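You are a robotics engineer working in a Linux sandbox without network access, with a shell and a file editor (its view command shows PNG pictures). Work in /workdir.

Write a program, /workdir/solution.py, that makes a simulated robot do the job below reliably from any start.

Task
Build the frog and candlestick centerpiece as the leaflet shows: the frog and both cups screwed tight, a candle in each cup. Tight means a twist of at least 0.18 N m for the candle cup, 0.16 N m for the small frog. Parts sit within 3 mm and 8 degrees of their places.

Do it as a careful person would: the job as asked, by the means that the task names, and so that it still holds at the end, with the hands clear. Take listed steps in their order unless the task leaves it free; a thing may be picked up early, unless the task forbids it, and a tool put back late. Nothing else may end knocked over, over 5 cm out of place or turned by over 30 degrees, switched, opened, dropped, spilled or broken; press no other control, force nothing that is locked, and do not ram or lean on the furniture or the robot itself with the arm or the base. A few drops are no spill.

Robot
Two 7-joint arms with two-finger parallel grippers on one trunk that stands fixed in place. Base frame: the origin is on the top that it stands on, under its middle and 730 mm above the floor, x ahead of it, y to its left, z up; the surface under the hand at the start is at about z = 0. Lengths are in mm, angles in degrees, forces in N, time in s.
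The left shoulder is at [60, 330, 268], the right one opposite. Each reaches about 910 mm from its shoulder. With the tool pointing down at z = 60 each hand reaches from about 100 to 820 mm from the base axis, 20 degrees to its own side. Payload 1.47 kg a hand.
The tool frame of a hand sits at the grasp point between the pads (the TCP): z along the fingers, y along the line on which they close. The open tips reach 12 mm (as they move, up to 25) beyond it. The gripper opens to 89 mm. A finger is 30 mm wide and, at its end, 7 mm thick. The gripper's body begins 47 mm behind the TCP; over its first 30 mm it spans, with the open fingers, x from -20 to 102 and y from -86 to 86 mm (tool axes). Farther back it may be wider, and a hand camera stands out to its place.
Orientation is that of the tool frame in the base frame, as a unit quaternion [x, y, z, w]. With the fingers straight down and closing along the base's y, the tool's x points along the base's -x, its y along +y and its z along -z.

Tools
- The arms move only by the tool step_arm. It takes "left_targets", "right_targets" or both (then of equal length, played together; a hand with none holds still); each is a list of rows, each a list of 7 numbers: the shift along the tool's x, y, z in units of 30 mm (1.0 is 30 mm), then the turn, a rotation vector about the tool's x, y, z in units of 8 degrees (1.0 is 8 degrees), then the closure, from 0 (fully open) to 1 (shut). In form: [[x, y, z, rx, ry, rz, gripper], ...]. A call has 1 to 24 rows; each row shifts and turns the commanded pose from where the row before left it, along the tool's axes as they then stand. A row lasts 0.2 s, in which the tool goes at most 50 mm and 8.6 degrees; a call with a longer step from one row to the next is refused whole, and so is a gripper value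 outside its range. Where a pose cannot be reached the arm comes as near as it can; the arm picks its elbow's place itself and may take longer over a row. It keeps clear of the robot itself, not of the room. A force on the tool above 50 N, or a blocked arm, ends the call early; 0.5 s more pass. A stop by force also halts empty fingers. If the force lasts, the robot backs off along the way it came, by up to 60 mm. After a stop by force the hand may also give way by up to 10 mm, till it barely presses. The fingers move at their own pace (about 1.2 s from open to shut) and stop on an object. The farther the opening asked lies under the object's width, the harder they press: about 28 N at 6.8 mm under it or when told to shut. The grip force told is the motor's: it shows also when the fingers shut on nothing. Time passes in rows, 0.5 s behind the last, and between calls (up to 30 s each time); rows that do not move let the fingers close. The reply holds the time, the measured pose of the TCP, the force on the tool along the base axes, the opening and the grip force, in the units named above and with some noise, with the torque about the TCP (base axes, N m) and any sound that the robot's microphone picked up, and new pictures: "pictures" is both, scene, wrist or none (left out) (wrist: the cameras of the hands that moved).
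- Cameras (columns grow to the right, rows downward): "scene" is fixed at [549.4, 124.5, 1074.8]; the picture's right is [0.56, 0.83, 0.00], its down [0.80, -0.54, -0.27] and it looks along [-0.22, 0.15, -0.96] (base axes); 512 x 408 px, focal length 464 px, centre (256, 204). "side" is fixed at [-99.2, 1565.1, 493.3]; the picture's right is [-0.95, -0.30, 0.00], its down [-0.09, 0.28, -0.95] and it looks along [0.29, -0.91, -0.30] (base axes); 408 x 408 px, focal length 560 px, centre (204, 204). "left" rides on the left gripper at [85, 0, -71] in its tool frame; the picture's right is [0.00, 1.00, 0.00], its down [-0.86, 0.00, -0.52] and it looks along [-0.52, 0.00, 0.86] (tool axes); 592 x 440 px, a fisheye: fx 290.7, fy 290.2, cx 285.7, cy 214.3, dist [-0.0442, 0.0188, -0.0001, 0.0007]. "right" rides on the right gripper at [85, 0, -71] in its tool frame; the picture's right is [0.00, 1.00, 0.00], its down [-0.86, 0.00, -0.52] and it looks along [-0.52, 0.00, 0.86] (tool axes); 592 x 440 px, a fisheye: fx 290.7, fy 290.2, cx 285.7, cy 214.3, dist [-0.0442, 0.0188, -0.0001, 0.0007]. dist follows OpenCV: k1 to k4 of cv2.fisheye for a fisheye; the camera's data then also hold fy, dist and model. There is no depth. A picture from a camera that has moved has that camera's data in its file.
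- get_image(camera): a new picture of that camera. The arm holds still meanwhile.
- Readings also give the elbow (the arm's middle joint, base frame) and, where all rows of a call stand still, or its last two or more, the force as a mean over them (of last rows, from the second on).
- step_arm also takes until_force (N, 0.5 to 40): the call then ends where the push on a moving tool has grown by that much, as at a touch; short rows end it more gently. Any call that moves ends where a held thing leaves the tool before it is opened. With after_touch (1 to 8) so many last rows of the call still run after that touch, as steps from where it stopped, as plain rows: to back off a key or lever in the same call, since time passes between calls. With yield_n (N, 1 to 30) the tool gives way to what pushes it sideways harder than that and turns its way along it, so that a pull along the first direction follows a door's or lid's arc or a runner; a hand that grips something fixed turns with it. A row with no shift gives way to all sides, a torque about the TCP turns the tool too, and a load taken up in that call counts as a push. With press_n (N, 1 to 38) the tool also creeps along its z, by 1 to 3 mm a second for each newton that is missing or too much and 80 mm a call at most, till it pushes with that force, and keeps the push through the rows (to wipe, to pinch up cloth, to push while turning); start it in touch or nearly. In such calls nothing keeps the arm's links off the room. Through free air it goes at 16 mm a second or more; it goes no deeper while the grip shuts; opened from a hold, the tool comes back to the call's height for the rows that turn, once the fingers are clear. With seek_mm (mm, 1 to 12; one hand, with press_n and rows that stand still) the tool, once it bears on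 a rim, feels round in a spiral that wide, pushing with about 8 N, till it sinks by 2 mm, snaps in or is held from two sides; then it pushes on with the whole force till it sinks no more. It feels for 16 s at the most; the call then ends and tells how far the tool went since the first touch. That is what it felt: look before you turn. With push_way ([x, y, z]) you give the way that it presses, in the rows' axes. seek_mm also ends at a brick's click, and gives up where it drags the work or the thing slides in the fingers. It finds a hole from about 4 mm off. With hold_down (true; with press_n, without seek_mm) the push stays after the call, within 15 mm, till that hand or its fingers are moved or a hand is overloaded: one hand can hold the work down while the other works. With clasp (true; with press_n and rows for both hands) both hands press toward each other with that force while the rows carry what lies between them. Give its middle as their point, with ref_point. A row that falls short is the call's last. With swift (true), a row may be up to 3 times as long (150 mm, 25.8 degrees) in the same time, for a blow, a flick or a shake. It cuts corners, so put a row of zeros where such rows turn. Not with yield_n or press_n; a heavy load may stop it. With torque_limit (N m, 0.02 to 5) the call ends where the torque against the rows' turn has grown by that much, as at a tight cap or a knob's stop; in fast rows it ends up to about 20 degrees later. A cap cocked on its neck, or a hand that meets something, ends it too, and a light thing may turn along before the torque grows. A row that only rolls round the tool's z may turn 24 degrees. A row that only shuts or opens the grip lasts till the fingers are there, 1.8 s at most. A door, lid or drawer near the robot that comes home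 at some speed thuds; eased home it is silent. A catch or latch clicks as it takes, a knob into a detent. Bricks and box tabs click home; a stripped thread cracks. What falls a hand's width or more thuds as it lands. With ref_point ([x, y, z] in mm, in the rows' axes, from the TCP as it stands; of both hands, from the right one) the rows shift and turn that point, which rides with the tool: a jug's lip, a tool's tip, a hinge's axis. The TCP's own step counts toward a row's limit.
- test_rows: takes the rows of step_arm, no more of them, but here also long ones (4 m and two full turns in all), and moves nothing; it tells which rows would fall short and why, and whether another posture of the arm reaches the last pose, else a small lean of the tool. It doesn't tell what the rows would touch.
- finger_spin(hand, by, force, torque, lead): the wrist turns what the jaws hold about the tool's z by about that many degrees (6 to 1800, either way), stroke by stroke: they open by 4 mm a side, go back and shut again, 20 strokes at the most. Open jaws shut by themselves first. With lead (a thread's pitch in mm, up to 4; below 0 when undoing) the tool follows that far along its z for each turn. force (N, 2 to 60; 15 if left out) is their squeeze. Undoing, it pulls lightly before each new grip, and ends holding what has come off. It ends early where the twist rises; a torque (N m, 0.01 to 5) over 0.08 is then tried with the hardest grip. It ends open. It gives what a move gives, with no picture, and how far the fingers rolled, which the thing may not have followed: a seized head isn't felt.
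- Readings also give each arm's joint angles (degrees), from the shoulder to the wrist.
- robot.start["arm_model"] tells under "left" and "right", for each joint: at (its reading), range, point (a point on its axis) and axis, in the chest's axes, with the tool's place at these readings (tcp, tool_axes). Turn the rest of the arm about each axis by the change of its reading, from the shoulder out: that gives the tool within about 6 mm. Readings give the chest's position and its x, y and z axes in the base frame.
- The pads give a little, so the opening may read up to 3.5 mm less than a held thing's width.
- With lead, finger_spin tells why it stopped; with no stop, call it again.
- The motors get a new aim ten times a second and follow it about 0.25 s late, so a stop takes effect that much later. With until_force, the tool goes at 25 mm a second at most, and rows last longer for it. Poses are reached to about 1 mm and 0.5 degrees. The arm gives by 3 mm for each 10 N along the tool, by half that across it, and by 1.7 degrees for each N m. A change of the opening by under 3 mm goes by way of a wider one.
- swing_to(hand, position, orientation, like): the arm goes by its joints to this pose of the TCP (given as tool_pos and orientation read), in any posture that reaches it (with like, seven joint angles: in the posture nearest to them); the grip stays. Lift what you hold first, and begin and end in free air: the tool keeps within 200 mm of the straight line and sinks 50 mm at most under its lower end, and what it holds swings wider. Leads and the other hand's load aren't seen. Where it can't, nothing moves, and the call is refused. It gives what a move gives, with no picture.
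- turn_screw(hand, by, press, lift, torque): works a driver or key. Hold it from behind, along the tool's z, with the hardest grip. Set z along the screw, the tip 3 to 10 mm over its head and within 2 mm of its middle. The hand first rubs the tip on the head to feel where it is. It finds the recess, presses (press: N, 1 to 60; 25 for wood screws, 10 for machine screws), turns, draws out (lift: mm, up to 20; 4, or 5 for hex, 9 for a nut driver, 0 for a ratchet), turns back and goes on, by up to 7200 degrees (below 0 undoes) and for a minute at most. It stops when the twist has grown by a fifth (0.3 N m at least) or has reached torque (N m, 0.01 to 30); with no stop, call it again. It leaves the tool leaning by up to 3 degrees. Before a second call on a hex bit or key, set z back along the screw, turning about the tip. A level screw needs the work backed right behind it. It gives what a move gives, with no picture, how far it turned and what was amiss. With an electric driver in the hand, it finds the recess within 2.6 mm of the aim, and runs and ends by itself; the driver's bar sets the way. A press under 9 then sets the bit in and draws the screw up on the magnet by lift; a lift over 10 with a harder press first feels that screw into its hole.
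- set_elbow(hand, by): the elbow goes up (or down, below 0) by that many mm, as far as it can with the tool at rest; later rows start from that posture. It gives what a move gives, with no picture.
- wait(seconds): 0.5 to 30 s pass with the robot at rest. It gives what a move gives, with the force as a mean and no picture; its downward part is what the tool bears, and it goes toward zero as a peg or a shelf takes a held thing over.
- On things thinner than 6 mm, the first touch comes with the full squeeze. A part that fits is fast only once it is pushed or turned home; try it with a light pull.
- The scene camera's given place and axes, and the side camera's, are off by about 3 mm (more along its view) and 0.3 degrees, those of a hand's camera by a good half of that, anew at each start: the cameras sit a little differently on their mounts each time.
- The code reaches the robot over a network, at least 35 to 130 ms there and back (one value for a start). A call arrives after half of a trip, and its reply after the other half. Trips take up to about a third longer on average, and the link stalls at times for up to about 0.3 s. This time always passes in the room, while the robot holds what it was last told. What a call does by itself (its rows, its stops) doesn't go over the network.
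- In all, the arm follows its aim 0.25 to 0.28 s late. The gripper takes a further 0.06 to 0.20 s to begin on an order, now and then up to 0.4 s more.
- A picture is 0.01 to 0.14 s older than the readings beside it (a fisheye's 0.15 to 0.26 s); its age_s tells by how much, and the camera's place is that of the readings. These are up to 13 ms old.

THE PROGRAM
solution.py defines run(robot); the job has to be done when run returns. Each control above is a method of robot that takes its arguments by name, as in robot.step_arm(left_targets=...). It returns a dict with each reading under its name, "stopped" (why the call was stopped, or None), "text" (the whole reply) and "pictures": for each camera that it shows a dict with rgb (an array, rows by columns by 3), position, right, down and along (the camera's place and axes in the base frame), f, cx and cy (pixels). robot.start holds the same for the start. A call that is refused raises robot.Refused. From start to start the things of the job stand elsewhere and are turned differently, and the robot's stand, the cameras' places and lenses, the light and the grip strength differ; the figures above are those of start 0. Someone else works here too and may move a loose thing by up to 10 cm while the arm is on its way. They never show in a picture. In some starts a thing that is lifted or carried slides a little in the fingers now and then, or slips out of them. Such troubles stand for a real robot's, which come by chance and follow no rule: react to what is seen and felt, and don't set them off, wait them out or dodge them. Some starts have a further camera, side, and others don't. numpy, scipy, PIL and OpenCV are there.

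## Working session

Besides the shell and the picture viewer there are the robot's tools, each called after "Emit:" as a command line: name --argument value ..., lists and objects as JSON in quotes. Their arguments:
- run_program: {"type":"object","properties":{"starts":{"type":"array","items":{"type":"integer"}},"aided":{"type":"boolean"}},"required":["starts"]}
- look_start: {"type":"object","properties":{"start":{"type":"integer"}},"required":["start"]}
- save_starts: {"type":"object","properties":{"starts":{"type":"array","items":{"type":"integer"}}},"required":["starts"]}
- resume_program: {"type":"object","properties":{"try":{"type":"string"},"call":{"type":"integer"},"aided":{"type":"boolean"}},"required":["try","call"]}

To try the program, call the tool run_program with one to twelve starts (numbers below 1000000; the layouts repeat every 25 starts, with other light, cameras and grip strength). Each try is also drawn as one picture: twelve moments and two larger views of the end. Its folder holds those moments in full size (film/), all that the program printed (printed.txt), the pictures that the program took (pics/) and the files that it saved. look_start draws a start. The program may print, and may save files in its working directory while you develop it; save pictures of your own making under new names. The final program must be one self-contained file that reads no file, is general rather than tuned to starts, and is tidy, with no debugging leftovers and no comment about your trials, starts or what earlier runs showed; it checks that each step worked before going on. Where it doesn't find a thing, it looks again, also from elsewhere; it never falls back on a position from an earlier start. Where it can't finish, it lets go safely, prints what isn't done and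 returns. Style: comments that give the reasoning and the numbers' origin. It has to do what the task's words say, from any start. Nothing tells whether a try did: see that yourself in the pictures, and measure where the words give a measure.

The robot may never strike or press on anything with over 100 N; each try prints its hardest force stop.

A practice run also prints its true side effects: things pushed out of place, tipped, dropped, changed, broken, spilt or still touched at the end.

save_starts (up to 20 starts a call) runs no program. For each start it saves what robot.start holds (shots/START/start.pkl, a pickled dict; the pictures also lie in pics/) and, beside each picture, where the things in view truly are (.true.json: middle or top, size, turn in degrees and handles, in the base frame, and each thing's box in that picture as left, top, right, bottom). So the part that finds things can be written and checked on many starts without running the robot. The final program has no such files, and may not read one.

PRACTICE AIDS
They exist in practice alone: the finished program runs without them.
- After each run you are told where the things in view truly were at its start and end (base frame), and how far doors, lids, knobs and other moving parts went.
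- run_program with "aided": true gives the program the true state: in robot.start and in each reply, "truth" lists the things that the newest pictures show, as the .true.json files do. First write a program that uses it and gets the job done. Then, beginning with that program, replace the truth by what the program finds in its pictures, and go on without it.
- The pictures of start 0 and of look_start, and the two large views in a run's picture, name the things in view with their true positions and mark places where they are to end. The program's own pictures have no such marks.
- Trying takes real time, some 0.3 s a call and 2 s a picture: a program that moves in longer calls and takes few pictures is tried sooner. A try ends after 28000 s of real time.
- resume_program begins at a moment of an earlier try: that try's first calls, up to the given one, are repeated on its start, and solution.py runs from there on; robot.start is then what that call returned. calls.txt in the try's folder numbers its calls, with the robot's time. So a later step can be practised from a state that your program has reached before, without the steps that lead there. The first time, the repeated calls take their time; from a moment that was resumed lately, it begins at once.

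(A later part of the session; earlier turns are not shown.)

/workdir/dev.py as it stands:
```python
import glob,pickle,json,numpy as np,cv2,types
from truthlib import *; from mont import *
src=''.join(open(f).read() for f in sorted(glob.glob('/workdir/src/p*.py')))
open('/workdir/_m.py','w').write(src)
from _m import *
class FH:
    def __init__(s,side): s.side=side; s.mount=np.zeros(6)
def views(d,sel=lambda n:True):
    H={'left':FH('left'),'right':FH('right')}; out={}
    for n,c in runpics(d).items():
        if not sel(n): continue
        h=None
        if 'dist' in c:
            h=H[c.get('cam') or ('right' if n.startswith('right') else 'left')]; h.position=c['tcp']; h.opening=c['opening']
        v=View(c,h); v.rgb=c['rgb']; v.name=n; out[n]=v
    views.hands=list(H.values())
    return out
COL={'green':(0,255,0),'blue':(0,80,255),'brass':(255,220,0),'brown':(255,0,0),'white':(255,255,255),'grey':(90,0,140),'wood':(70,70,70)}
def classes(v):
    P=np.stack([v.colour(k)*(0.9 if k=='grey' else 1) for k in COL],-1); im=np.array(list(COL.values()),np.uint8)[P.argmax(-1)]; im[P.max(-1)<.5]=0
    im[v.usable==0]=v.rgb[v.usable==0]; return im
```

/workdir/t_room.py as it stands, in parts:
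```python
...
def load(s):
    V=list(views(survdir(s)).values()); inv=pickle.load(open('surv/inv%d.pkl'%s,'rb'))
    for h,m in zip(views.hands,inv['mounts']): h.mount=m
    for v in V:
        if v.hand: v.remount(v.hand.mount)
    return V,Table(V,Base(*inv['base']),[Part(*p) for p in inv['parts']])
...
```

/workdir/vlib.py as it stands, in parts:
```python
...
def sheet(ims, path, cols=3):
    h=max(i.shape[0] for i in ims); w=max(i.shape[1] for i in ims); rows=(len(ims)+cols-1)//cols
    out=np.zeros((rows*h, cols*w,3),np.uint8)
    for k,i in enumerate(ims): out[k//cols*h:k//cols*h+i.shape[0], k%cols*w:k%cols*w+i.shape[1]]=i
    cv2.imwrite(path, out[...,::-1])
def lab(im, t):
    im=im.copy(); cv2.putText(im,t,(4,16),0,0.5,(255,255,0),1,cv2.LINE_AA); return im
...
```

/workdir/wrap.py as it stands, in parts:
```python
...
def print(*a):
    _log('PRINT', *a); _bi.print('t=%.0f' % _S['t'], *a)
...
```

```bash
cd /workdir && python3 - <<'EOF'
import glob,json,numpy as np
fs=sorted(glob.glob('runs/046_start85/pics/*.json'))
for f in fs[55:125]:
    d=json.load(open(f)); 
    A=np.array([d['right'],d['down'],d['along']]); CA=np.array([[0, 1, 0], [-0.856, 0, -0.517], [-0.517, 0, 0.856]])
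    T=A.T@CA; tcp=np.array(d['position'])-T@[85,0,-71]
    print(f.split('/')[-1][:-5],np.round(tcp),'yaw %.0f lean %.0f'%(np.degrees(np.arctan2(T[1,0],T[0,0])),np.degrees(np.arccos(-T[2,2]))),end=' | ')
    if fs.index(f)%2: print()
EOF
```

```text
243_right [ 338. -133.  214.] yaw 135 lean nan | 
248_right [ 339. -132.  158.] yaw 135 lean nan | 266_right [ 339. -133.  215.] yaw 103 lean 1 | 
272_right [149. 158.  80.] yaw -20 lean 0 | 277_right [154. 159.  24.] yaw -21 lean nan | 
285_right [341. -27. 265.] yaw 47 lean nan | 291_right [343. -28. 208.] yaw 47 lean nan | 
297_right [343. -29. 265.] yaw 47 lean nan | 303_right [323. 193.  92.] yaw 63 lean 0 | 
307_right [322. 192.  28.] yaw 63 lean 0 | 315_right [341. -30. 268.] yaw 47 lean nan | 
322_right [343. -29. 212.] yaw 47 lean 1 | 328_right [343. -29. 265.] yaw 47 lean 1 | 
334_right [235. -10. 116.] yaw 61 lean nan | 339_right [237. -11.  29.] yaw 61 lean nan | 
347_right [340. -29. 270.] yaw 47 lean 0 | 353_right [342. -29. 212.] yaw 47 lean 0 | 
358_right [342. -29. 268.] yaw 47 lean nan | 365_right [ 197. -171.   74.] yaw 49 lean nan | 
369_right [ 198. -170.   27.] yaw 49 lean nan | 377_right [342. -29. 266.] yaw 47 lean 0 | 
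383_right [342. -28. 210.] yaw 47 lean nan | 388_right [343. -29. 267.] yaw 47 lean 0 | 
394_right [ 423. -174.   96.] yaw 23 lean 0 | 400_right [ 425. -173.   27.] yaw 23 lean 1 | 
408_right [339. -26. 264.] yaw 47 lean nan | 412_right [343. -29. 211.] yaw 47 lean nan | 
417_right [342. -29. 267.] yaw 47 lean nan | 423_right [269. 109.  73.] yaw 65 lean 0 | 
429_right [269. 110.  25.] yaw 65 lean nan | 437_right [342. -29. 265.] yaw 47 lean nan | 
442_right [342. -29. 208.] yaw 47 lean nan | 447_right [342. -29. 265.] yaw 47 lean 1 | 
454_right [  85. -471.   78.] yaw -79 lean 20 | 458_right [  83. -453.   28.] yaw -79 lean 20 | 
467_right [ 261. -524.  269.] yaw 56 lean 0 | 469_right [ 261. -525.  269.] yaw -44 lean 0 | 
471_right [ 261. -524.  269.] yaw -144 lean nan | 477_right [ 266. -564.   88.] yaw -89 lean 0 | 
485_right [ 267. -564.   90.] yaw 82 lean nan | 493_right [ 266. -563.   90.] yaw -88 lean 1 | 
502_right [ 265. -566.   88.] yaw 81 lean nan | 510_right [ 269. -562.   92.] yaw -88 lean 0 | 
520_right [ 273. -514.   68.] yaw -98 lean 45 | 528_right [ 268. -565.   87.] yaw 82 lean nan | 
535_right [ 266. -561.   90.] yaw -68 lean nan | 546_right [ 273. -522.   76.] yaw 81 lean 35 | 
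556_right [ 275. -513.   70.] yaw -98 lean 45 | 562_right [ 269. -556.   30.] yaw -99 lean 45 | 
581_left [259.  45. 272.] yaw 45 lean 0 | 583_left [258.  48. 270.] yaw -55 lean nan | 
585_left [258.  47. 270.] yaw -155 lean 0 | 591_left [171. -40.  80.] yaw -73 lean nan | 
595_left [173. -39.  24.] yaw -73 lean nan | 603_left [ 334. -238.  225.] yaw -64 lean 1 | 
609_left [ 335. -236.  167.] yaw -64 lean 0 | 615_left [ 335. -236.  223.] yaw -64 lean 0 | 
620_left [ 445. -264.  114.] yaw -57 lean nan | 624_left [ 446. -263.   28.] yaw -57 lean nan | 
633_left [ 335. -236.  228.] yaw -64 lean nan | 638_left [ 334. -236.  172.] yaw -64 lean nan | 
643_left [ 333. -237.  229.] yaw -64 lean nan | 651_right [ 519. -559.   93.] yaw -27 lean 0 | 
655_right [ 516. -562.   28.] yaw -27 lean nan | 663_right [ 332. -241.  230.] yaw 19 lean 0 | 
670_right [ 335. -239.  171.] yaw 18 lean 1 | 677_right [ 335. -238.  226.] yaw 19 lean nan | 
683_right [ 228. -420.   74.] yaw -38 lean 10 | 687_right [ 223. -416.   27.] yaw -38 lean 10 | 
695_right [ 329. -242.  229.] yaw 18 lean 10 | <stdin>:7: RuntimeWarning: invalid value encountered in arccos
```

```bash
cd /workdir && python3 - <<'EOF'
from vlib import *
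ns=['467_right','469_right','477_right','485_right','510_right','520_right','546_right','556_right','562_right']
sheet([lab(cv2.imread('runs/046_start85/pics/%s.png'%n)[...,::-1],n) for n in ns],'view/s.png',3)
EOF
sed -n 440,545p runs/046_start85/calls.txt | tr '\n' ';'
```

```text
440 679.3 s step_arm;441 680.1 s set_elbow;442 682.1 s step_arm;443 682.1 s get_image;444 686.4 s step_arm;445 687.4 s step_arm;446 688.5 s step_arm;447 690.1 s step_arm;448 690.3 s test_rows;449 695.5 s step_arm;450 697.5 s step_arm;451 697.5 s get_image;452 702.1 s step_arm;453 703.3 s step_arm;454 705.0 s step_arm;455 705.2 s test_rows;456 710.4 s step_arm;457 711.5 s set_elbow;458 713.5 s step_arm;459 713.5 s get_image;460 718.0 s step_arm;461 719.2 s step_arm;462 720.9 s step_arm;463 721.1 s test_rows;464 726.3 s step_arm;465 727.3 s set_elbow;466 729.2 s step_arm;467 729.3 s get_image;468 734.0 s step_arm;469 735.2 s step_arm;470 736.7 s step_arm;471 737.0 s test_rows;472 738.1 s step_arm;473 739.1 s set_elbow;474 741.9 s step_arm;475 742.8 s set_elbow;476 742.8 s get_image;477 747.5 s step_arm;478 748.6 s step_arm;479 750.6 s step_arm;480 750.8 s test_rows;481 756.2 s step_arm;482 757.8 s set_elbow;483 759.8 s step_arm;484 759.8 s get_image;485 764.6 s step_arm;486 765.9 s step_arm;487 767.4 s step_arm;488 767.7 s test_rows;489 772.5 s step_arm;490 774.4 s step_arm;491 774.5 s get_image;492 778.6 s step_arm;493 779.6 s step_arm;494 780.7 s step_arm;495 782.3 s step_arm;496 782.5 s test_rows;497 787.1 s step_arm;498 788.2 s set_elbow;499 790.2 s step_arm;500 791.4 s set_elbow;501 791.4 s get_image;502 795.7 s step_arm;503 796.7 s step_arm;504 797.8 s step_arm;505 799.4 s step_arm;506 799.7 s test_rows;507 805.0 s step_arm;508 806.0 s set_elbow;509 808.9 s step_arm;510 810.0 s set_elbow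;511 810.0 s get_image;512 814.5 s step_arm;513 815.2 s step_arm;514 816.0 s step_arm;515 816.8 s step_arm;516 817.5 s step_arm;517 817.6 s get_image;518 819.4 s step_arm;519 820.3 s step_arm;520 821.5 s step_arm;521 823.2 s step_arm;522 823.6 s test_rows;523 828.8 s step_arm;524 829.6 s set_elbow;525 831.6 s step_arm;526 834.2 s step_arm;527 835.0 s step_arm;528 835.8 s step_arm;529 837.4 s step_arm;530 838.6 s step_arm;531 839.7 s step_arm;532 841.3 s step_arm;533 847.0 s step_arm;534 852.2 s step_arm;535 852.2 s get_image;536 856.0 s step_arm;537 856.1 s get_image;538 859.9 s step_arm;539 859.9 s get_image;540 861.2 s test_rows;541 864.0 s step_arm;542 865.1 s set_elbow;543 867.0 s step_arm;544 867.1 s get_image;545 869.7 s step_arm;
```

View /workdir/view/s.png

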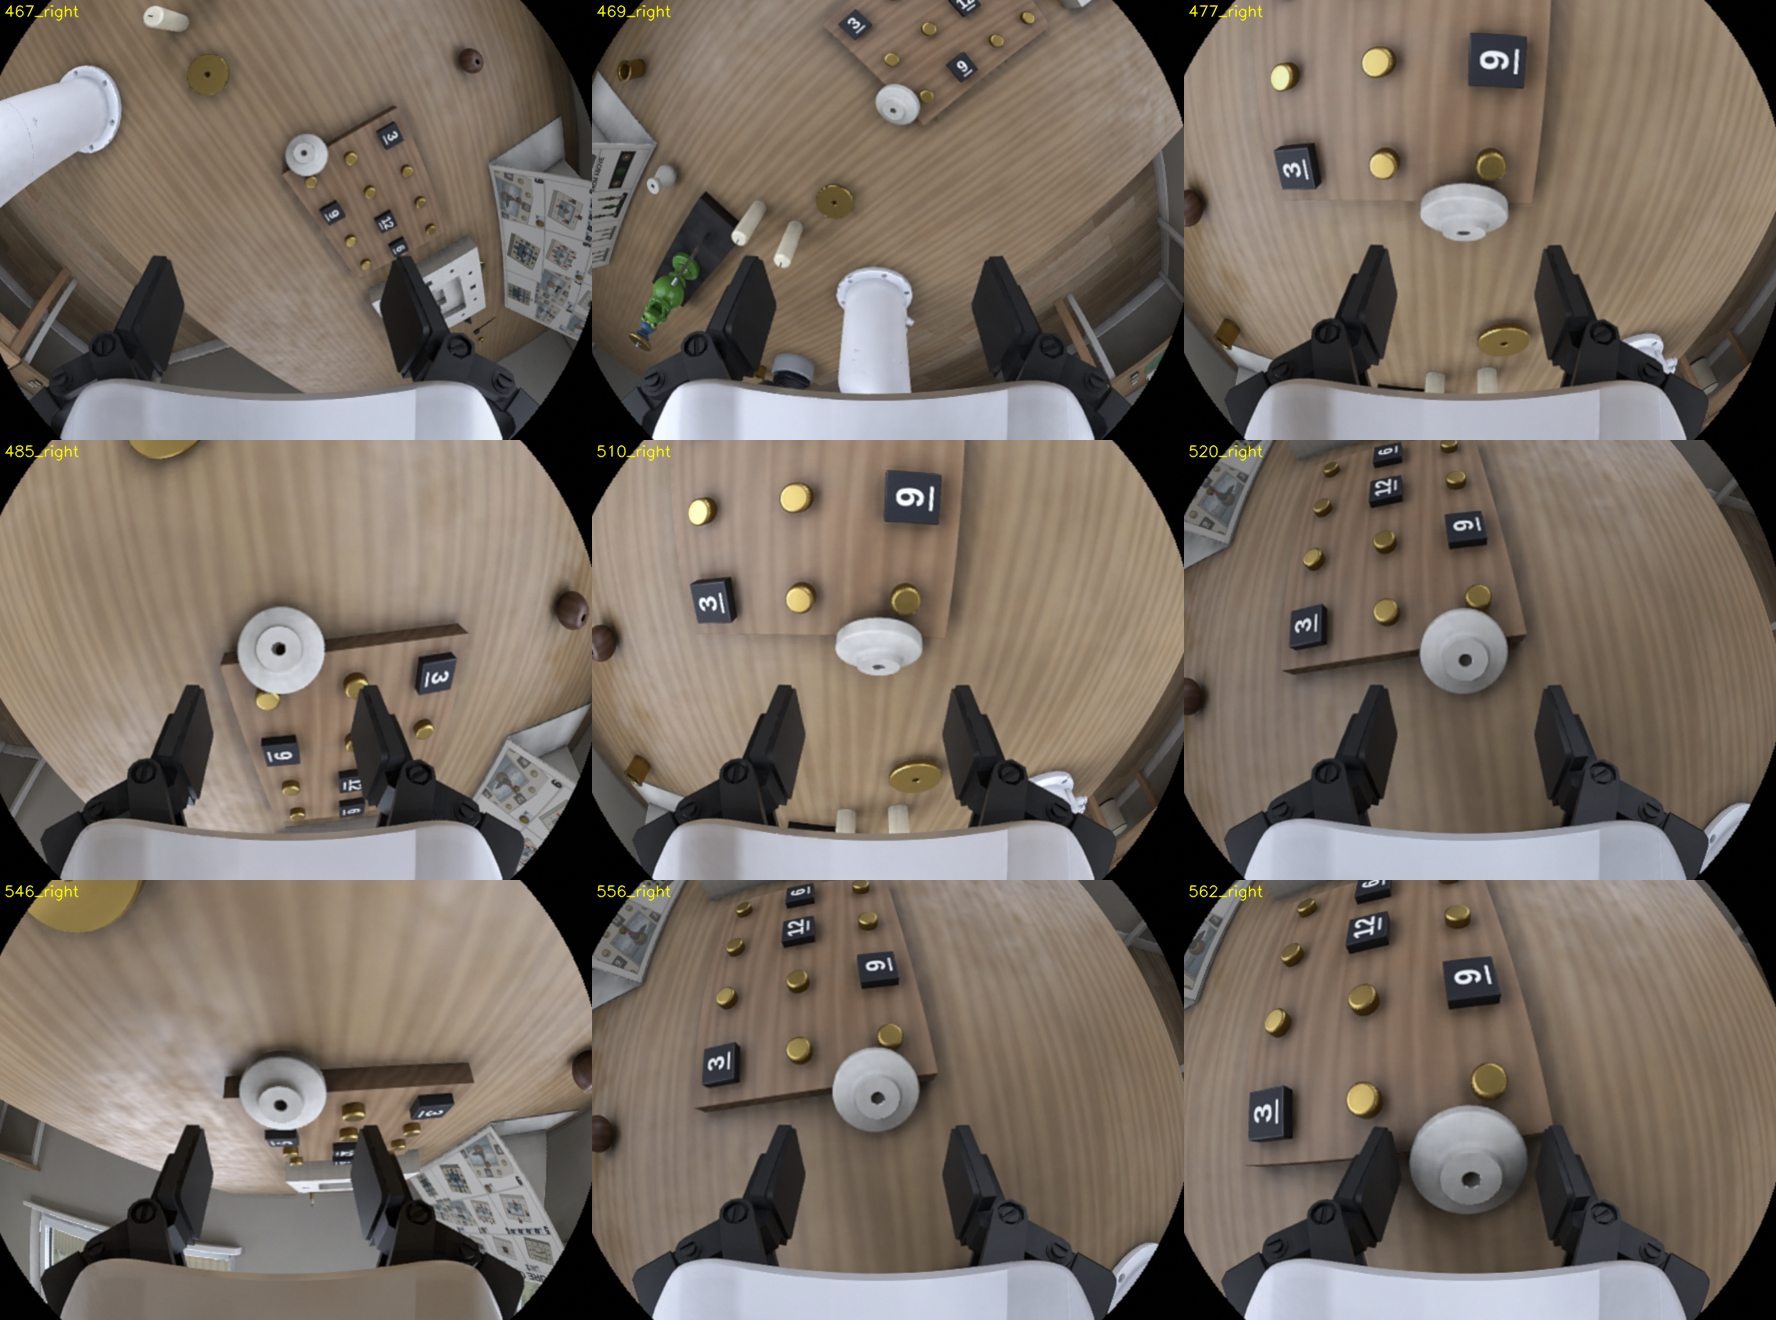

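Emit:
run_program --starts '[93,94,95,96,97,98,99,200,201,202,203,204]' --aided false

```text
start 93: the program ran to its end; ended at 1088 s after 621 calls; force stops 0; side effects: none; picture: runs/047_start93/film.png
truly, at the start (base frame, mm): three-rod base middle [384.0, -380.0, 90.0], turned -71.0 degrees; round foot middle [154.0, -265.0, 9.0], turned 156.0 degrees; ball bead middle [251.0, -574.0, 15.0], turned -64.0 degrees; vase spindle middle [312.0, 37.0, 26.0], turned 43.0 degrees; spacer ring middle [214.0, -119.0, 5.0], turned 113.0 degrees; spool spindle middle [185.0, -35.0, 15.0], turned -7.0 degrees; drip pan middle [94.0, -592.0, 6.0], turned 33.0 degrees; finial foot middle [98.0, -434.0, 9.0], turned -99.0 degrees; tapered stem middle [455.0, -133.0, 11.0], turned 64.0 degrees; finial collar middle [115.0, -66.0, 5.0], turned 124.0 degrees; finial ball middle [500.0, -674.0, 25.0], turned -22.0 degrees; round foot middle [352.0, -639.0, 9.0], turned 53.0 degrees; vase spindle middle [389.0, -730.0, 26.0], turned -121.0 degrees; ball bead middle [249.0, -514.0, 15.0], turned 178.0 degrees; drip pan middle [5.0, -645.0, 6.0], turned 17.0 degrees; short candle middle [186.0, -657.0, 44.0], turned 142.0 degrees
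truly, at the end (base frame, mm): three-rod base middle [381.0, -377.0, 90.0], turned -71.0 degrees; round foot middle [154.0, -265.0, 9.0], turned 156.0 degrees; ball bead middle [251.0, -574.0, 15.0], turned -64.0 degrees; vase spindle middle [312.0, 37.0, 26.0], turned 43.0 degrees; spacer ring middle [214.0, -119.0, 5.0], turned 113.0 degrees; spool spindle middle [185.0, -35.0, 15.0], turned -7.0 degrees; drip pan middle [94.0, -592.0, 6.0], turned 33.0 degrees; finial foot middle [381.0, -377.0, 31.0], turned -40.0 degrees; tapered stem middle [381.0, -378.0, 50.0], turned -4.0 degrees; finial collar middle [381.0, -378.0, 66.0], turned 117.0 degrees; finial ball middle [381.0, -378.0, 96.0], turned 8.0 degrees; round foot middle [352.0, -639.0, 9.0], turned 53.0 degrees; vase spindle middle [389.0, -730.0, 26.0], turned -121.0 degrees; ball bead middle [249.0, -514.0, 15.0], turned 178.0 degrees; drip pan middle [5.0, -645.0, 6.0], turned 17.0 degrees; short candle middle [186.0, -657.0, 44.0], turned 142.0 degrees
tapered stem: stopped in row 6 (right hand): the held thing left the tool; the commanded pose is now the measured one
the tapered stem has slipped
the frog has slipped
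frog: something has been moved
frog: something has been moved
frog: something has been moved
frog: something has been moved
frog: something has been moved
frog: something has been moved
frog: the frog does not sit right in the grip
frog: the thread has not caught
frog: the thread has not caught
frog: the thread has not caught
frog: the thread has not caught
frog: the thread has not caught
frog: the thread has not caught
frog: the thread has not caught
Stopped: GiveUp('the frog could not be put on the middle rod')
Not done: frog on the middle rod, round foot on the tall rod, ball bead on the tall rod, vase spindle on the tall rod, spacer ring on the tall rod, spool spindle on the tall rod, drip pan on the tall rod, round foot on the short rod, vase spindle on the short rod, ball bead on the short rod, drip pan on the short rod, candle cup on the tall rod, candle cup on the short rod, candle on the short rod, candle on the tall rod

start 94: the program ran to its end; ended at 1340 s after 748 calls; force stops 0; side effects: none; picture: runs/047_start94/film.png
truly, at the start (base frame, mm): three-rod base middle [330.0, -103.0, 90.0], turned -90.0 degrees; round foot middle [102.0, 104.0, 9.0], turned -21.0 degrees; ball bead middle [568.0, -581.0, 15.0], turned -44.0 degrees; vase spindle middle [384.0, 147.0, 26.0], turned 146.0 degrees; spacer ring middle [210.0, 73.0, 5.0], turned 0.0 degrees; spool spindle middle [316.0, 262.0, 15.0], turned -149.0 degrees; drip pan middle [570.0, -453.0, 6.0], turned -4.0 degrees; finial foot middle [175.0, -370.0, 9.0], turned 17.0 degrees; tapered stem middle [163.0, 6.0, 11.0], turned -66.0 degrees; finial collar middle [171.0, -167.0, 5.0], turned -43.0 degrees; finial ball middle [361.0, -423.0, 25.0], turned 16.0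 degrees; round foot middle [311.0, -509.0, 9.0], turned -145.0 degrees; vase spindle middle [433.0, -235.0, 26.0], turned 146.0 degrees; ball bead middle [475.0, 179.0, 15.0], turned -177.0 degrees; drip pan middle [379.0, -315.0, 6.0], turned -162.0 degrees; short candle middle [63.0, -464.0, 44.0], turned -36.0 degrees
truly, at the end (base frame, mm): three-rod base middle [328.0, -102.0, 90.0], turned -89.0 degrees; round foot middle [328.0, 3.0, 31.0], turned 11.0 degrees; ball bead middle [330.0, -207.0, 106.0], turned 17.0 degrees; vase spindle middle [329.0, -208.0, 66.0], turned 116.0 degrees; spacer ring middle [328.0, 2.0, 125.0], turned 9.0 degrees; spool spindle middle [328.0, 2.0, 145.0], turned 176.0 degrees; drip pan middle [327.0, 2.0, 165.0], turned 84.0 degrees; finial foot middle [328.0, -102.0, 30.0], turned 76.0 degrees; tapered stem middle [329.0, -102.0, 50.0], turned -101.0 degrees; finial collar middle [329.0, -103.0, 66.0], turned -59.0 degrees; finial ball middle [329.0, -102.0, 96.0], turned 74.0 degrees; round foot middle [330.0, -207.0, 31.0], turned -82.0 degrees; vase spindle middle [327.0, 2.0, 95.0], turned 153.0 degrees; ball bead middle [328.0, 2.0, 54.0], turned 142.0 degrees; drip pan middle [330.0, -207.0, 126.0], turned -144.0 degrees; short candle middle [327.0, 2.0, 228.0], turned 104.0 degrees
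the drip pan has slipped
drip pan: the drip pan is not where it was
the drip pan has slipped
Done.

start 95: the program ran to its end; ended at 1158 s after 647 calls; force stops 0; side effects: none; picture: runs/047_start95/film.png
truly, at the start (base frame, mm): three-rod base middle [350.0, -124.0, 90.0], turned -87.0 degrees; round foot middle [246.0, -103.0, 9.0], turned -106.0 degrees; ball bead middle [110.0, -583.0, 15.0], turned 16.0 degrees; vase spindle middle [412.0, 92.0, 26.0], turned 152.0 degrees; spacer ring middle [256.0, -207.0, 5.0], turned 156.0 degrees; spool spindle middle [248.0, 161.0, 15.0], turned 32.0 degrees; drip pan middle [238.0, -293.0, 6.0], turned -177.0 degrees; finial foot middle [533.0, -420.0, 9.0], turned -58.0 degrees; tapered stem middle [446.0, 7.0, 11.0], turned -113.0 degrees; finial collar middle [446.0, -130.0, 5.0], turned -164.0 degrees; finial ball middle [161.0, -449.0, 25.0], turned 36.0 degrees; round foot middle [276.0, -365.0, 9.0], turned -167.0 degrees; vase spindle middle [117.0, -119.0, 26.0], turned 109.0 degrees; ball bead middle [274.0, 92.0, 15.0], turned -9.0 degrees; drip pan middle [271.0, -473.0, 6.0], turned -99.0 degrees; short candle middle [511.0, -512.0, 44.0], turned 35.0 degrees
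truly, at the end (base frame, mm): three-rod base middle [348.0, -125.0, 90.0], turned -87.0 degrees; round foot middle [342.0, -20.0, 31.0], turned -109.0 degrees; ball bead middle [353.0, -230.0, 106.0], turned 115.0 degrees; vase spindle middle [354.0, -230.0, 66.0], turned 120.0 degrees; spacer ring middle [342.0, -20.0, 125.0], turned 130.0 degrees; spool spindle middle [343.0, -21.0, 145.0], turned 10.0 degrees; drip pan middle [353.0, -229.0, 126.0], turned -160.0 degrees; finial foot middle [347.0, -125.0, 30.0], turned -33.0 degrees; tapered stem middle [348.0, -125.0, 50.0], turned -116.0 degrees; finial collar middle [348.0, -125.0, 66.0], turned -156.0 degrees; finial ball middle [348.0, -126.0, 96.0], turned 120.0 degrees; round foot middle [353.0, -231.0, 31.0], turned -129.0 degrees; ball bead middle [342.0, -21.0, 54.0], turned -33.0 degrees; drip pan middle [343.0, -20.0, 165.0], turned -18.0 degrees; short candle middle [342.0, -21.0, 228.0], turned 105.0 degrees; short candle middle [353.0, -230.0, 189.0], turned 149.0 degrees
Done.

start 96: the program ran to its end; ended at 1311 s after 721 calls; force stops 0; side effects: none; picture: runs/047_start96/film.png
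truly, at the start (base frame, mm): three-rod base middle [350.0, 65.0, 90.0], turned -90.0 degrees; round foot middle [318.0, 434.0, 9.0], turned 167.0 degrees; ball bead middle [153.0, -256.0, 15.0], turned 16.0 degrees; vase spindle middle [491.0, 382.0, 26.0], turned -114.0 degrees; spacer ring middle [207.0, -95.0, 5.0], turned -146.0 degrees; spool spindle middle [250.0, 245.0, 15.0], turned -110.0 degrees; drip pan middle [108.0, 160.0, 6.0], turned -174.0 degrees; finial foot middle [95.0, -160.0, 9.0], turned 177.0 degrees; tapered stem middle [236.0, 178.0, 11.0], turned 39.0 degrees; finial collar middle [163.0, 324.0, 5.0], turned 105.0 degrees; finial ball middle [382.0, -278.0, 25.0], turned 174.0 degrees; round foot middle [471.0, -211.0, 9.0], turned 110.0 degrees; vase spindle middle [259.0, -25.0, 26.0], turned -117.0 degrees; ball bead middle [447.0, 94.0, 15.0], turned 133.0 degrees; drip pan middle [192.0, 103.0, 6.0], turned 28.0 degrees; short candle middle [305.0, -205.0, 44.0], turned -28.0 degrees
truly, at the end (base frame, mm): three-rod base middle [343.0, 75.0, 90.0], turned -91.0 degrees; round foot middle [345.0, 180.0, 31.0], turned 120.0 degrees; ball bead middle [342.0, -31.0, 106.0], turned 24.0 degrees; vase spindle middle [345.0, 179.0, 95.0], turned -160.0 degrees; spacer ring middle [344.0, 180.0, 125.0], turned -104.0 degrees; spool spindle middle [345.0, 180.0, 145.0], turned -62.0 degrees; drip pan middle [342.0, -31.0, 126.0], turned -154.0 degrees; finial foot middle [343.0, 74.0, 30.0], turned 154.0 degrees; tapered stem middle [343.0, 74.0, 50.0], turned 26.0 degrees; finial collar middle [344.0, 75.0, 66.0], turned 61.0 degrees; finial ball middle [344.0, 75.0, 96.0], turned 134.0 degrees; round foot middle [341.0, -31.0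, 31.0], turned 115.0 degrees; vase spindle middle [341.0, -30.0, 66.0], turned -11.0 degrees; ball bead middle [344.0, 179.0, 54.0], turned 147.0 degrees; drip pan middle [344.0, 179.0, 165.0], turned 59.0 degrees; short candle middle [341.0, -30.0, 189.0], turned -15.0 degrees
finial ball: the finial ball does not go down
the spool spindle has slipped
Done.

start 97: the program ran to its end; ended at 1187 s after 653 calls; force stops 0; side effects: none; picture: runs/047_start97/film.png
truly, at the start (base frame, mm): three-rod base middle [420.0, -155.0, 90.0], turned -84.0 degrees; round foot middle [129.0, 34.0, 9.0], turned 174.0 degrees; ball bead middle [520.0, -482.0, 15.0], turned 10.0 degrees; vase spindle middle [292.0, 78.0, 26.0], turned 108.0 degrees; spacer ring middle [467.0, 61.0, 5.0], turned -103.0 degrees; spool spindle middle [493.0, 211.0, 15.0], turned 74.0 degrees; drip pan middle [154.0, -559.0, 6.0], turned -116.0 degrees; finial foot middle [216.0, -479.0, 9.0], turned -1.0 degrees; tapered stem middle [208.0, -29.0, 11.0], turned 176.0 degrees; finial collar middle [127.0, -112.0, 5.0], turned -118.0 degrees; finial ball middle [392.0, -422.0, 25.0], turned -135.0 degrees; round foot middle [131.0, -418.0, 9.0], turned 11.0 degrees; vase spindle middle [208.0, -324.0, 26.0], turned -80.0 degrees; ball bead middle [559.0, 130.0, 15.0], turned 19.0 degrees; drip pan middle [293.0, -461.0, 6.0], turned 26.0 degrees; short candle middle [268.0, -282.0, 44.0], turned -162.0 degrees
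truly, at the end (base frame, mm): three-rod base middle [413.0, -157.0, 90.0], turned -84.0 degrees; round foot middle [401.0, -53.0, 31.0], turned 163.0 degrees; ball bead middle [425.0, -262.0, 106.0], turned 40.0 degrees; vase spindle middle [400.0, -53.0, 95.0], turned 89.0 degrees; spacer ring middle [402.0, -53.0, 125.0], turned -107.0 degrees; spool spindle middle [401.0, -53.0, 145.0], turned 61.0 degrees; drip pan middle [424.0, -262.0, 126.0], turned -37.0 degrees; finial foot middle [412.0, -158.0, 30.0], turned 62.0 degrees; tapered stem middle [412.0, -158.0, 50.0], turned 139.0 degrees; finial collar middle [413.0, -158.0, 66.0], turned -100.0 degrees; finial ball middle [412.0, -158.0, 96.0], turned -93.0 degrees; round foot middle [425.0, -262.0, 31.0], turned 61.0 degrees; vase spindle middle [424.0, -262.0, 66.0], turned -63.0 degrees; ball bead middle [401.0, -52.0, 54.0], turned 25.0 degrees; drip pan middle [401.0, -53.0, 165.0], turned 96.0 degrees; short candle middle [424.0, -262.0, 189.0], turned -164.0 degrees
finial collar: the finial collar is not where it was
Done.

start 98: the program ran to its end; ended at 1264 s after 675 calls; force stops 0; side effects: none; picture: runs/047_start98/film.png
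truly, at the start (base frame, mm): three-rod base middle [321.0, -142.0, 90.0], turned 88.0 degrees; round foot middle [204.0, -226.0, 9.0], turned -80.0 degrees; ball bead middle [246.0, -354.0, 15.0], turned 52.0 degrees; vase spindle middle [466.0, 168.0, 26.0], turned -3.0 degrees; spacer ring middle [92.0, -34.0, 5.0], turned 170.0 degrees; spool spindle middle [111.0, 211.0, 15.0], turned 10.0 degrees; drip pan middle [353.0, -466.0, 6.0], turned 81.0 degrees; finial foot middle [74.0, -215.0, 9.0], turned -105.0 degrees; tapered stem middle [74.0, 61.0, 11.0], turned 39.0 degrees; finial collar middle [152.0, -9.0, 5.0], turned 155.0 degrees; finial ball middle [574.0, -512.0, 25.0], turned 82.0 degrees; round foot middle [149.0, -472.0, 9.0], turned -9.0 degrees; vase spindle middle [418.0, -317.0, 26.0], turned 4.0 degrees; ball bead middle [219.0, -22.0, 15.0], turned 35.0 degrees; drip pan middle [464.0, -230.0, 6.0], turned -22.0 degrees; short candle middle [482.0, -353.0, 44.0], turned -151.0 degrees
truly, at the end (base frame, mm): three-rod base middle [313.0, -144.0, 90.0], turned 86.0 degrees; round foot middle [320.0, -40.0, 31.0], turned -123.0 degrees; ball bead middle [319.0, -39.0, 106.0], turned 107.0 degrees; vase spindle middle [306.0, -249.0, 95.0], turned -43.0 degrees; spacer ring middle [306.0, -249.0, 125.0], turned -167.0 degrees; spool spindle middle [306.0, -249.0, 145.0], turned 81.0 degrees; drip pan middle [319.0, -40.0, 126.0], turned 153.0 degrees; finial foot middle [313.0, -145.0, 30.0], turned -157.0 degrees; tapered stem middle [313.0, -144.0, 50.0], turned 13.0 degrees; finial collar middle [313.0, -144.0, 66.0], turned 145.0 degrees; finial ball middle [312.0, -144.0, 96.0], turned 146.0 degrees; round foot middle [306.0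, -249.0, 31.0], turned 96.0 degrees; vase spindle middle [319.0, -39.0, 66.0], turned 53.0 degrees; ball bead middle [306.0, -248.0, 54.0], turned -15.0 degrees; drip pan middle [306.0, -249.0, 165.0], turned -45.0 degrees; short candle middle [319.0, -39.0, 189.0], turned -89.0 degrees
Done.

start 99: the program ran to its end; ended at 280 s after 182 calls; force stops 0; side effects: none; picture: runs/047_start99/film.png
truly, at the start (base frame, mm): three-rod base middle [309.0, 69.0, 90.0], turned -86.0 degrees; round foot middle [468.0, 328.0, 9.0], turned 165.0 degrees; ball bead middle [386.0, -351.0, 15.0], turned 153.0 degrees; vase spindle middle [87.0, 90.0, 26.0], turned 56.0 degrees; spacer ring middle [409.0, 4.0, 5.0], turned -128.0 degrees; spool spindle middle [365.0, 329.0, 15.0], turned 33.0 degrees; drip pan middle [284.0, -274.0, 6.0], turned 3.0 degrees; finial foot middle [265.0, -170.0, 9.0], turned 29.0 degrees; tapered stem middle [201.0, 241.0, 11.0], turned -2.0 degrees; finial collar middle [134.0, 403.0, 5.0], turned 89.0 degrees; finial ball middle [429.0, -201.0, 25.0], turned -82.0 degrees; round foot middle [355.0, -235.0, 9.0], turned -7.0 degrees; vase spindle middle [361.0, -157.0, 26.0], turned 80.0 degrees; ball bead middle [125.0, 257.0, 15.0], turned 94.0 degrees; drip pan middle [43.0, 228.0, 6.0], turned -152.0 degrees; short candle middle [147.0, -250.0, 44.0], turned -7.0 degrees
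truly, at the end (base frame, mm): three-rod base middle [309.0, 69.0, 90.0], turned -86.0 degrees; round foot middle [468.0, 328.0, 9.0], turned 165.0 degrees; ball bead middle [386.0, -351.0, 15.0], turned 153.0 degrees; vase spindle middle [87.0, 90.0, 26.0], turned 56.0 degrees; spacer ring middle [409.0, 4.0, 5.0], turned -128.0 degrees; spool spindle middle [365.0, 329.0, 15.0], turned 33.0 degrees; drip pan middle [284.0, -274.0, 6.0], turned 3.0 degrees; finial foot middle [310.0, 70.0, 31.0], turned 41.0 degrees; tapered stem middle [309.0, 69.0, 50.0], turned -36.0 degrees; finial collar middle [310.0, 69.0, 66.0], turned -1.0 degrees; finial ball middle [383.0, -124.0, 28.0], turned -141.0 degrees; round foot middle [355.0, -235.0, 9.0], turned -7.0 degrees; vase spindle middle [341.0, -159.0, 26.0], turned 94.0 degrees; ball bead middle [125.0, 257.0, 15.0], turned 94.0 degrees; drip pan middle [43.0, 228.0, 6.0], turned -152.0 degrees; short candle middle [147.0, -250.0, 44.0], turned -7.0 degrees
finial foot: the finial foot is not where it was
the finial ball has slipped
finial ball: no way there
finial ball: no way there
finial ball: no way there
finial ball: no way there
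finial ball: no way there
finial ball: no way there
finial ball: no way there
finial ball: no way there
finial ball: no way there
finial ball: no way there
finial ball: no way there
finial ball: no way there
finial ball: no way there
finial ball: no way there
finial ball: no way there
finial ball: no way there
finial ball: no way there
finial ball: no way there
finial ball: no way there
finial ball: no way there
finial ball: no way there
finial ball: no way there
finial ball: no way there
Stopped: GiveUp('the finial ball could not be put on the middle rod')
Not done: finial ball on the middle rod, frog on the middle rod, round foot on the tall rod, ball bead on the tall rod, vase spindle on the tall rod, spacer ring on the tall rod, spool spindle on the tall rod, drip pan on the tall rod, round foot on the short rod, vase spindle on the short rod, ball bead on the short rod, drip pan on the short rod, candle cup on the tall rod, candle cup on the short rod, candle on the short rod, candle on the tall rod

start 200: the program ran to its end; ended at 1315 s after 734 calls; force stops 0; side effects: none; picture: runs/047_start200/film.png
truly, at the start (base frame, mm): three-rod base middle [345.0, 381.0, 90.0], turned -89.0 degrees; round foot middle [486.0, 611.0, 9.0], turned -21.0 degrees; ball bead middle [254.0, 52.0, 15.0], turned -145.0 degrees; vase spindle middle [97.0, 730.0, 26.0], turned -47.0 degrees; spacer ring middle [376.0, 180.0, 5.0], turned 165.0 degrees; spool spindle middle [265.0, 661.0, 15.0], turned 180.0 degrees; drip pan middle [458.0, -48.0, 6.0], turned -61.0 degrees; finial foot middle [155.0, 126.0, 9.0], turned 28.0 degrees; tapered stem middle [227.0, 479.0, 11.0], turned 47.0 degrees; finial collar middle [391.0, 592.0, 5.0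], turned 175.0 degrees; finial ball middle [460.0, 238.0, 25.0], turned 100.0 degrees; round foot middle [356.0, -6.0, 9.0], turned -115.0 degrees; vase spindle middle [256.0, 144.0, 26.0], turned -159.0 degrees; ball bead middle [465.0, 419.0, 15.0], turned 72.0 degrees; drip pan middle [127.0, -19.0, 6.0], turned 166.0 degrees; short candle middle [397.0, 74.0, 44.0], turned -28.0 degrees
truly, at the end (base frame, mm): three-rod base middle [336.0, 377.0, 90.0], turned -89.0 degrees; round foot middle [338.0, 272.0, 31.0], turned -80.0 degrees; ball bead middle [335.0, 483.0, 54.0], turned -61.0 degrees; vase spindle middle [338.0, 272.0, 66.0], turned -139.0 degrees; spacer ring middle [335.0, 482.0, 125.0], turned -121.0 degrees; spool spindle middle [335.0, 483.0, 145.0], turned 151.0 degrees; drip pan middle [334.0, 483.0, 165.0], turned 10.0 degrees; finial foot middle [336.0, 377.0, 30.0], turned 105.0 degrees; tapered stem middle [336.0, 377.0, 50.0], turned 19.0 degrees; finial collar middle [336.0, 377.0, 66.0], turned 157.0 degrees; finial ball middle [336.0, 378.0, 96.0], turned 69.0 degrees; round foot middle [335.0, 482.0, 31.0], turned -30.0 degrees; vase spindle middle [334.0, 483.0, 95.0], turned -88.0 degrees; ball bead middle [338.0, 273.0, 106.0], turned 24.0 degrees; drip pan middle [337.0, 272.0, 126.0], turned -177.0 degrees; short candle middle [337.0, 273.0, 189.0], turned 0.0 degrees
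finial ball: the finial ball is not where it was
finial ball: the finial ball does not go down
Done.

start 201: the program ran to its end; ended at 1204 s after 698 calls; force stops 0; side effects: none; picture: runs/047_start201/film.png
truly, at the start (base frame, mm): three-rod base middle [321.0, -129.0, 90.0], turned 90.0 degrees; round foot middle [143.0, 113.0, 9.0], turned 4.0 degrees; ball bead middle [213.0, -72.0, 15.0], turned -166.0 degrees; vase spindle middle [290.0, 151.0, 26.0], turned -145.0 degrees; spacer ring middle [85.0, -116.0, 5.0], turned 85.0 degrees; spool spindle middle [355.0, 124.0, 15.0], turned 122.0 degrees; drip pan middle [261.0, -383.0, 6.0], turned 54.0 degrees; finial foot middle [439.0, -217.0, 9.0], turned 108.0 degrees; tapered stem middle [203.0, 34.0, 11.0], turned -68.0 degrees; finial collar middle [370.0, 227.0, 5.0], turned 79.0 degrees; finial ball middle [219.0, -488.0, 25.0], turned -118.0 degrees; round foot middle [78.0, -548.0, 9.0], turned 23.0 degrees; vase spindle middle [395.0, -531.0, 26.0], turned -175.0 degrees; ball bead middle [280.0, 284.0, 15.0], turned -84.0 degrees; drip pan middle [413.0, -296.0, 6.0], turned 98.0 degrees; short candle middle [156.0, -277.0, 44.0], turned 11.0 degrees
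truly, at the end (base frame, mm): three-rod base middle [319.0, -129.0, 90.0], turned 89.0 degrees; round foot middle [320.0, -24.0, 31.0], turned -14.0 degrees; ball bead middle [317.0, -234.0, 54.0], turned 154.0 degrees; vase spindle middle [317.0, -234.0, 95.0], turned 169.0 degrees; spacer ring middle [318.0, -234.0, 125.0], turned 41.0 degrees; spool spindle middle [318.0, -234.0, 145.0], turned 83.0 degrees; drip pan middle [321.0, -24.0, 126.0], turned 117.0 degrees; finial foot middle [319.0, -129.0, 30.0], turned 130.0 degrees; tapered stem middle [319.0, -130.0, 50.0], turned -102.0 degrees; finial collar middle [319.0, -130.0, 66.0], turned 54.0 degrees; finial ball middle [320.0, -129.0, 96.0], turned -37.0 degrees; round foot middle [317.0, -234.0, 31.0], turned 123.0 degrees; vase spindle middle [320.0, -24.0, 66.0], turned -101.0 degrees; ball bead middle [320.0, -25.0, 106.0], turned -105.0 degrees; drip pan middle [318.0, -234.0, 165.0], turned 112.0 degrees; short candle middle [317.0, -234.0, 228.0], turned -7.0 degrees
Done.

start 202: the program ran to its end; ended at 1230 s after 688 calls; force stops 0; side effects: none; picture: runs/047_start202/film.png
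truly, at the start (base frame, mm): three-rod base middle [346.0, 8.0, 90.0], turned -94.0 degrees; round foot middle [248.0, 291.0, 9.0], turned 36.0 degrees; ball bead middle [480.0, -278.0, 15.0], turned 70.0 degrees; vase spindle middle [250.0, 36.0, 26.0], turned -129.0 degrees; spacer ring middle [213.0, -279.0, 5.0], turned 22.0 degrees; spool spindle middle [412.0, 253.0, 15.0], turned -87.0 degrees; drip pan middle [525.0, -345.0, 6.0], turned 92.0 degrees; finial foot middle [133.0, -402.0, 9.0], turned 97.0 degrees; tapered stem middle [171.0, 94.0, 11.0], turned 5.0 degrees; finial collar middle [37.0, 128.0, 5.0], turned -15.0 degrees; finial ball middle [392.0, -231.0, 25.0], turned -154.0 degrees; round foot middle [192.0, -177.0, 9.0], turned -119.0 degrees; vase spindle middle [302.0, -268.0, 26.0], turned -35.0 degrees; ball bead middle [470.0, 239.0, 15.0], turned 142.0 degrees; drip pan middle [103.0, 53.0, 6.0], turned 14.0 degrees; short candle middle [215.0, -399.0, 44.0], turned 61.0 degrees
truly, at the end (base frame, mm): three-rod base middle [345.0, 6.0, 90.0], turned -94.0 degrees; round foot middle [337.0, -99.0, 31.0], turned -11.0 degrees; ball bead middle [338.0, -98.0, 106.0], turned 113.0 degrees; vase spindle middle [338.0, -99.0, 66.0], turned -113.0 degrees; spacer ring middle [352.0, 112.0, 125.0], turned 0.0 degrees; spool spindle middle [352.0, 111.0, 145.0], turned -112.0 degrees; drip pan middle [352.0, 111.0, 165.0], turned 150.0 degrees; finial foot middle [345.0, 6.0, 30.0], turned -176.0 degrees; tapered stem middle [346.0, 6.0, 50.0], turned -25.0 degrees; finial collar middle [345.0, 7.0, 66.0], turned 62.0 degrees; finial ball middle [344.0, 6.0, 96.0], turned -120.0 degrees; round foot middle [352.0, 111.0, 31.0], turned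 -152.0 degrees; vase spindle middle [352.0, 111.0, 95.0], turned -3.0 degrees; ball bead middle [352.0, 111.0, 54.0], turned 115.0 degrees; drip pan middle [338.0, -99.0, 126.0], turned -30.0 degrees; short candle middle [352.0, 111.0, 228.0], turned 141.0 degrees
spacer ring: out of reach
Done.

start 203: the program ran to its end; ended at 1213 s after 671 calls; force stops 0; side effects: none; picture: runs/047_start203/film.png
truly, at the start (base frame, mm): three-rod base middle [343.0, -231.0, 90.0], turned -90.0 degrees; round foot middle [243.0, 161.0, 9.0], turned -36.0 degrees; ball bead middle [117.0, -225.0, 15.0], turned 76.0 degrees; vase spindle middle [388.0, 56.0, 26.0], turned -1.0 degrees; spacer ring middle [222.0, -361.0, 5.0], turned 127.0 degrees; spool spindle middle [433.0, -124.0, 15.0], turned 61.0 degrees; drip pan middle [581.0, -502.0, 6.0], turned -85.0 degrees; finial foot middle [136.0, -431.0, 9.0], turned 50.0 degrees; tapered stem middle [614.0, 53.0, 11.0], turned -10.0 degrees; finial collar middle [200.0, -170.0, 5.0], turned 118.0 degrees; finial ball middle [413.0, -509.0, 25.0], turned -1.0 degrees; round foot middle [404.0, -607.0, 9.0], turned -57.0 degrees; vase spindle middle [342.0, -484.0, 26.0], turned 174.0 degrees; ball bead middle [309.0, -34.0, 15.0], turned 99.0 degrees; drip pan middle [120.0, -56.0, 6.0], turned -153.0 degrees; short candle middle [522.0, -549.0, 44.0], turned -102.0 degrees
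truly, at the end (base frame, mm): three-rod base middle [339.0, -235.0, 90.0], turned -90.0 degrees; round foot middle [339.0, -130.0, 31.0], turned -65.0 degrees; ball bead middle [339.0, -340.0, 106.0], turned 13.0 degrees; vase spindle middle [339.0, -130.0, 95.0], turned -25.0 degrees; spacer ring middle [339.0, -130.0, 125.0], turned 174.0 degrees; spool spindle middle [339.0, -130.0, 145.0], turned 67.0 degrees; drip pan middle [338.0, -130.0, 165.0], turned 39.0 degrees; finial foot middle [339.0, -235.0, 30.0], turned 119.0 degrees; tapered stem middle [339.0, -235.0, 50.0], turned -162.0 degrees; finial collar middle [338.0, -235.0, 66.0], turned 88.0 degrees; finial ball middle [339.0, -235.0, 96.0], turned 45.0 degrees; round foot middle [339.0, -340.0, 31.0], turned -37.0 degrees; vase spindle middle [338.0, -339.0, 66.0], turned -143.0 degrees; ball bead middle [338.0, -130.0, 54.0], turned 88.0 degrees; drip pan middle [339.0, -339.0, 126.0], turned -162.0 degrees; short candle middle [339.0, -130.0, 228.0], turned -40.0 degrees
tapered stem: the tapered stem is not where it was
Done.

start 204: the program ran to its end; ended at 1277 s after 702 calls; force stops 0; side effects: none; picture: runs/047_start204/film.png
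truly, at the start (base frame, mm): three-rod base middle [334.0, -336.0, 90.0], turned -89.0 degrees; round foot middle [130.0, -5.0, 9.0], turned 34.0 degrees; ball bead middle [215.0, -627.0, 15.0], turned -162.0 degrees; vase spindle middle [451.0, -380.0, 26.0], turned -111.0 degrees; spacer ring middle [235.0, -328.0, 5.0], turned -92.0 degrees; spool spindle middle [430.0, -178.0, 15.0], turned -25.0 degrees; drip pan middle [440.0, -722.0, 6.0], turned -178.0 degrees; finial foot middle [118.0, -554.0, 9.0], turned 174.0 degrees; tapered stem middle [330.0, 67.0, 11.0], turned 144.0 degrees; finial collar middle [216.0, 9.0, 5.0], turned -143.0 degrees; finial ball middle [116.0, -439.0, 25.0], turned -158.0 degrees; round foot middle [200.0, -540.0, 9.0], turned -59.0 degrees; vase spindle middle [425.0, -271.0, 26.0], turned -120.0 degrees; ball bead middle [391.0, -55.0, 15.0], turned 107.0 degrees; drip pan middle [209.0, -151.0, 6.0], turned 43.0 degrees; short candle middle [409.0, -569.0, 44.0], turned -60.0 degrees
truly, at the end (base frame, mm): three-rod base middle [329.0, -336.0, 90.0], turned -90.0 degrees; round foot middle [328.0, -442.0, 31.0], turned -12.0 degrees; ball bead middle [330.0, -231.0, 54.0], turned -75.0 degrees; vase spindle middle [328.0, -442.0, 66.0], turned -102.0 degrees; spacer ring middle [330.0, -231.0, 125.0], turned -23.0 degrees; spool spindle middle [329.0, -232.0, 145.0], turned -29.0 degrees; drip pan middle [329.0, -441.0, 126.0], turned -152.0 degrees; finial foot middle [329.0, -335.0, 30.0], turned -111.0 degrees; tapered stem middle [329.0, -336.0, 50.0], turned 85.0 degrees; finial collar middle [329.0, -337.0, 66.0], turned 147.0 degrees; finial ball middle [329.0, -336.0, 96.0], turned 50.0 degrees; round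 foot middle [329.0, -230.0, 31.0], turned 15.0 degrees; vase spindle middle [328.0, -231.0, 95.0], turned -105.0 degrees; ball bead middle [329.0, -441.0, 106.0], turned 45.0 degrees; drip pan middle [329.0, -231.0, 165.0], turned 12.0 degrees; short candle middle [329.0, -231.0, 228.0], turned -9.0 degrees
the finial ball has slipped
Done.
```

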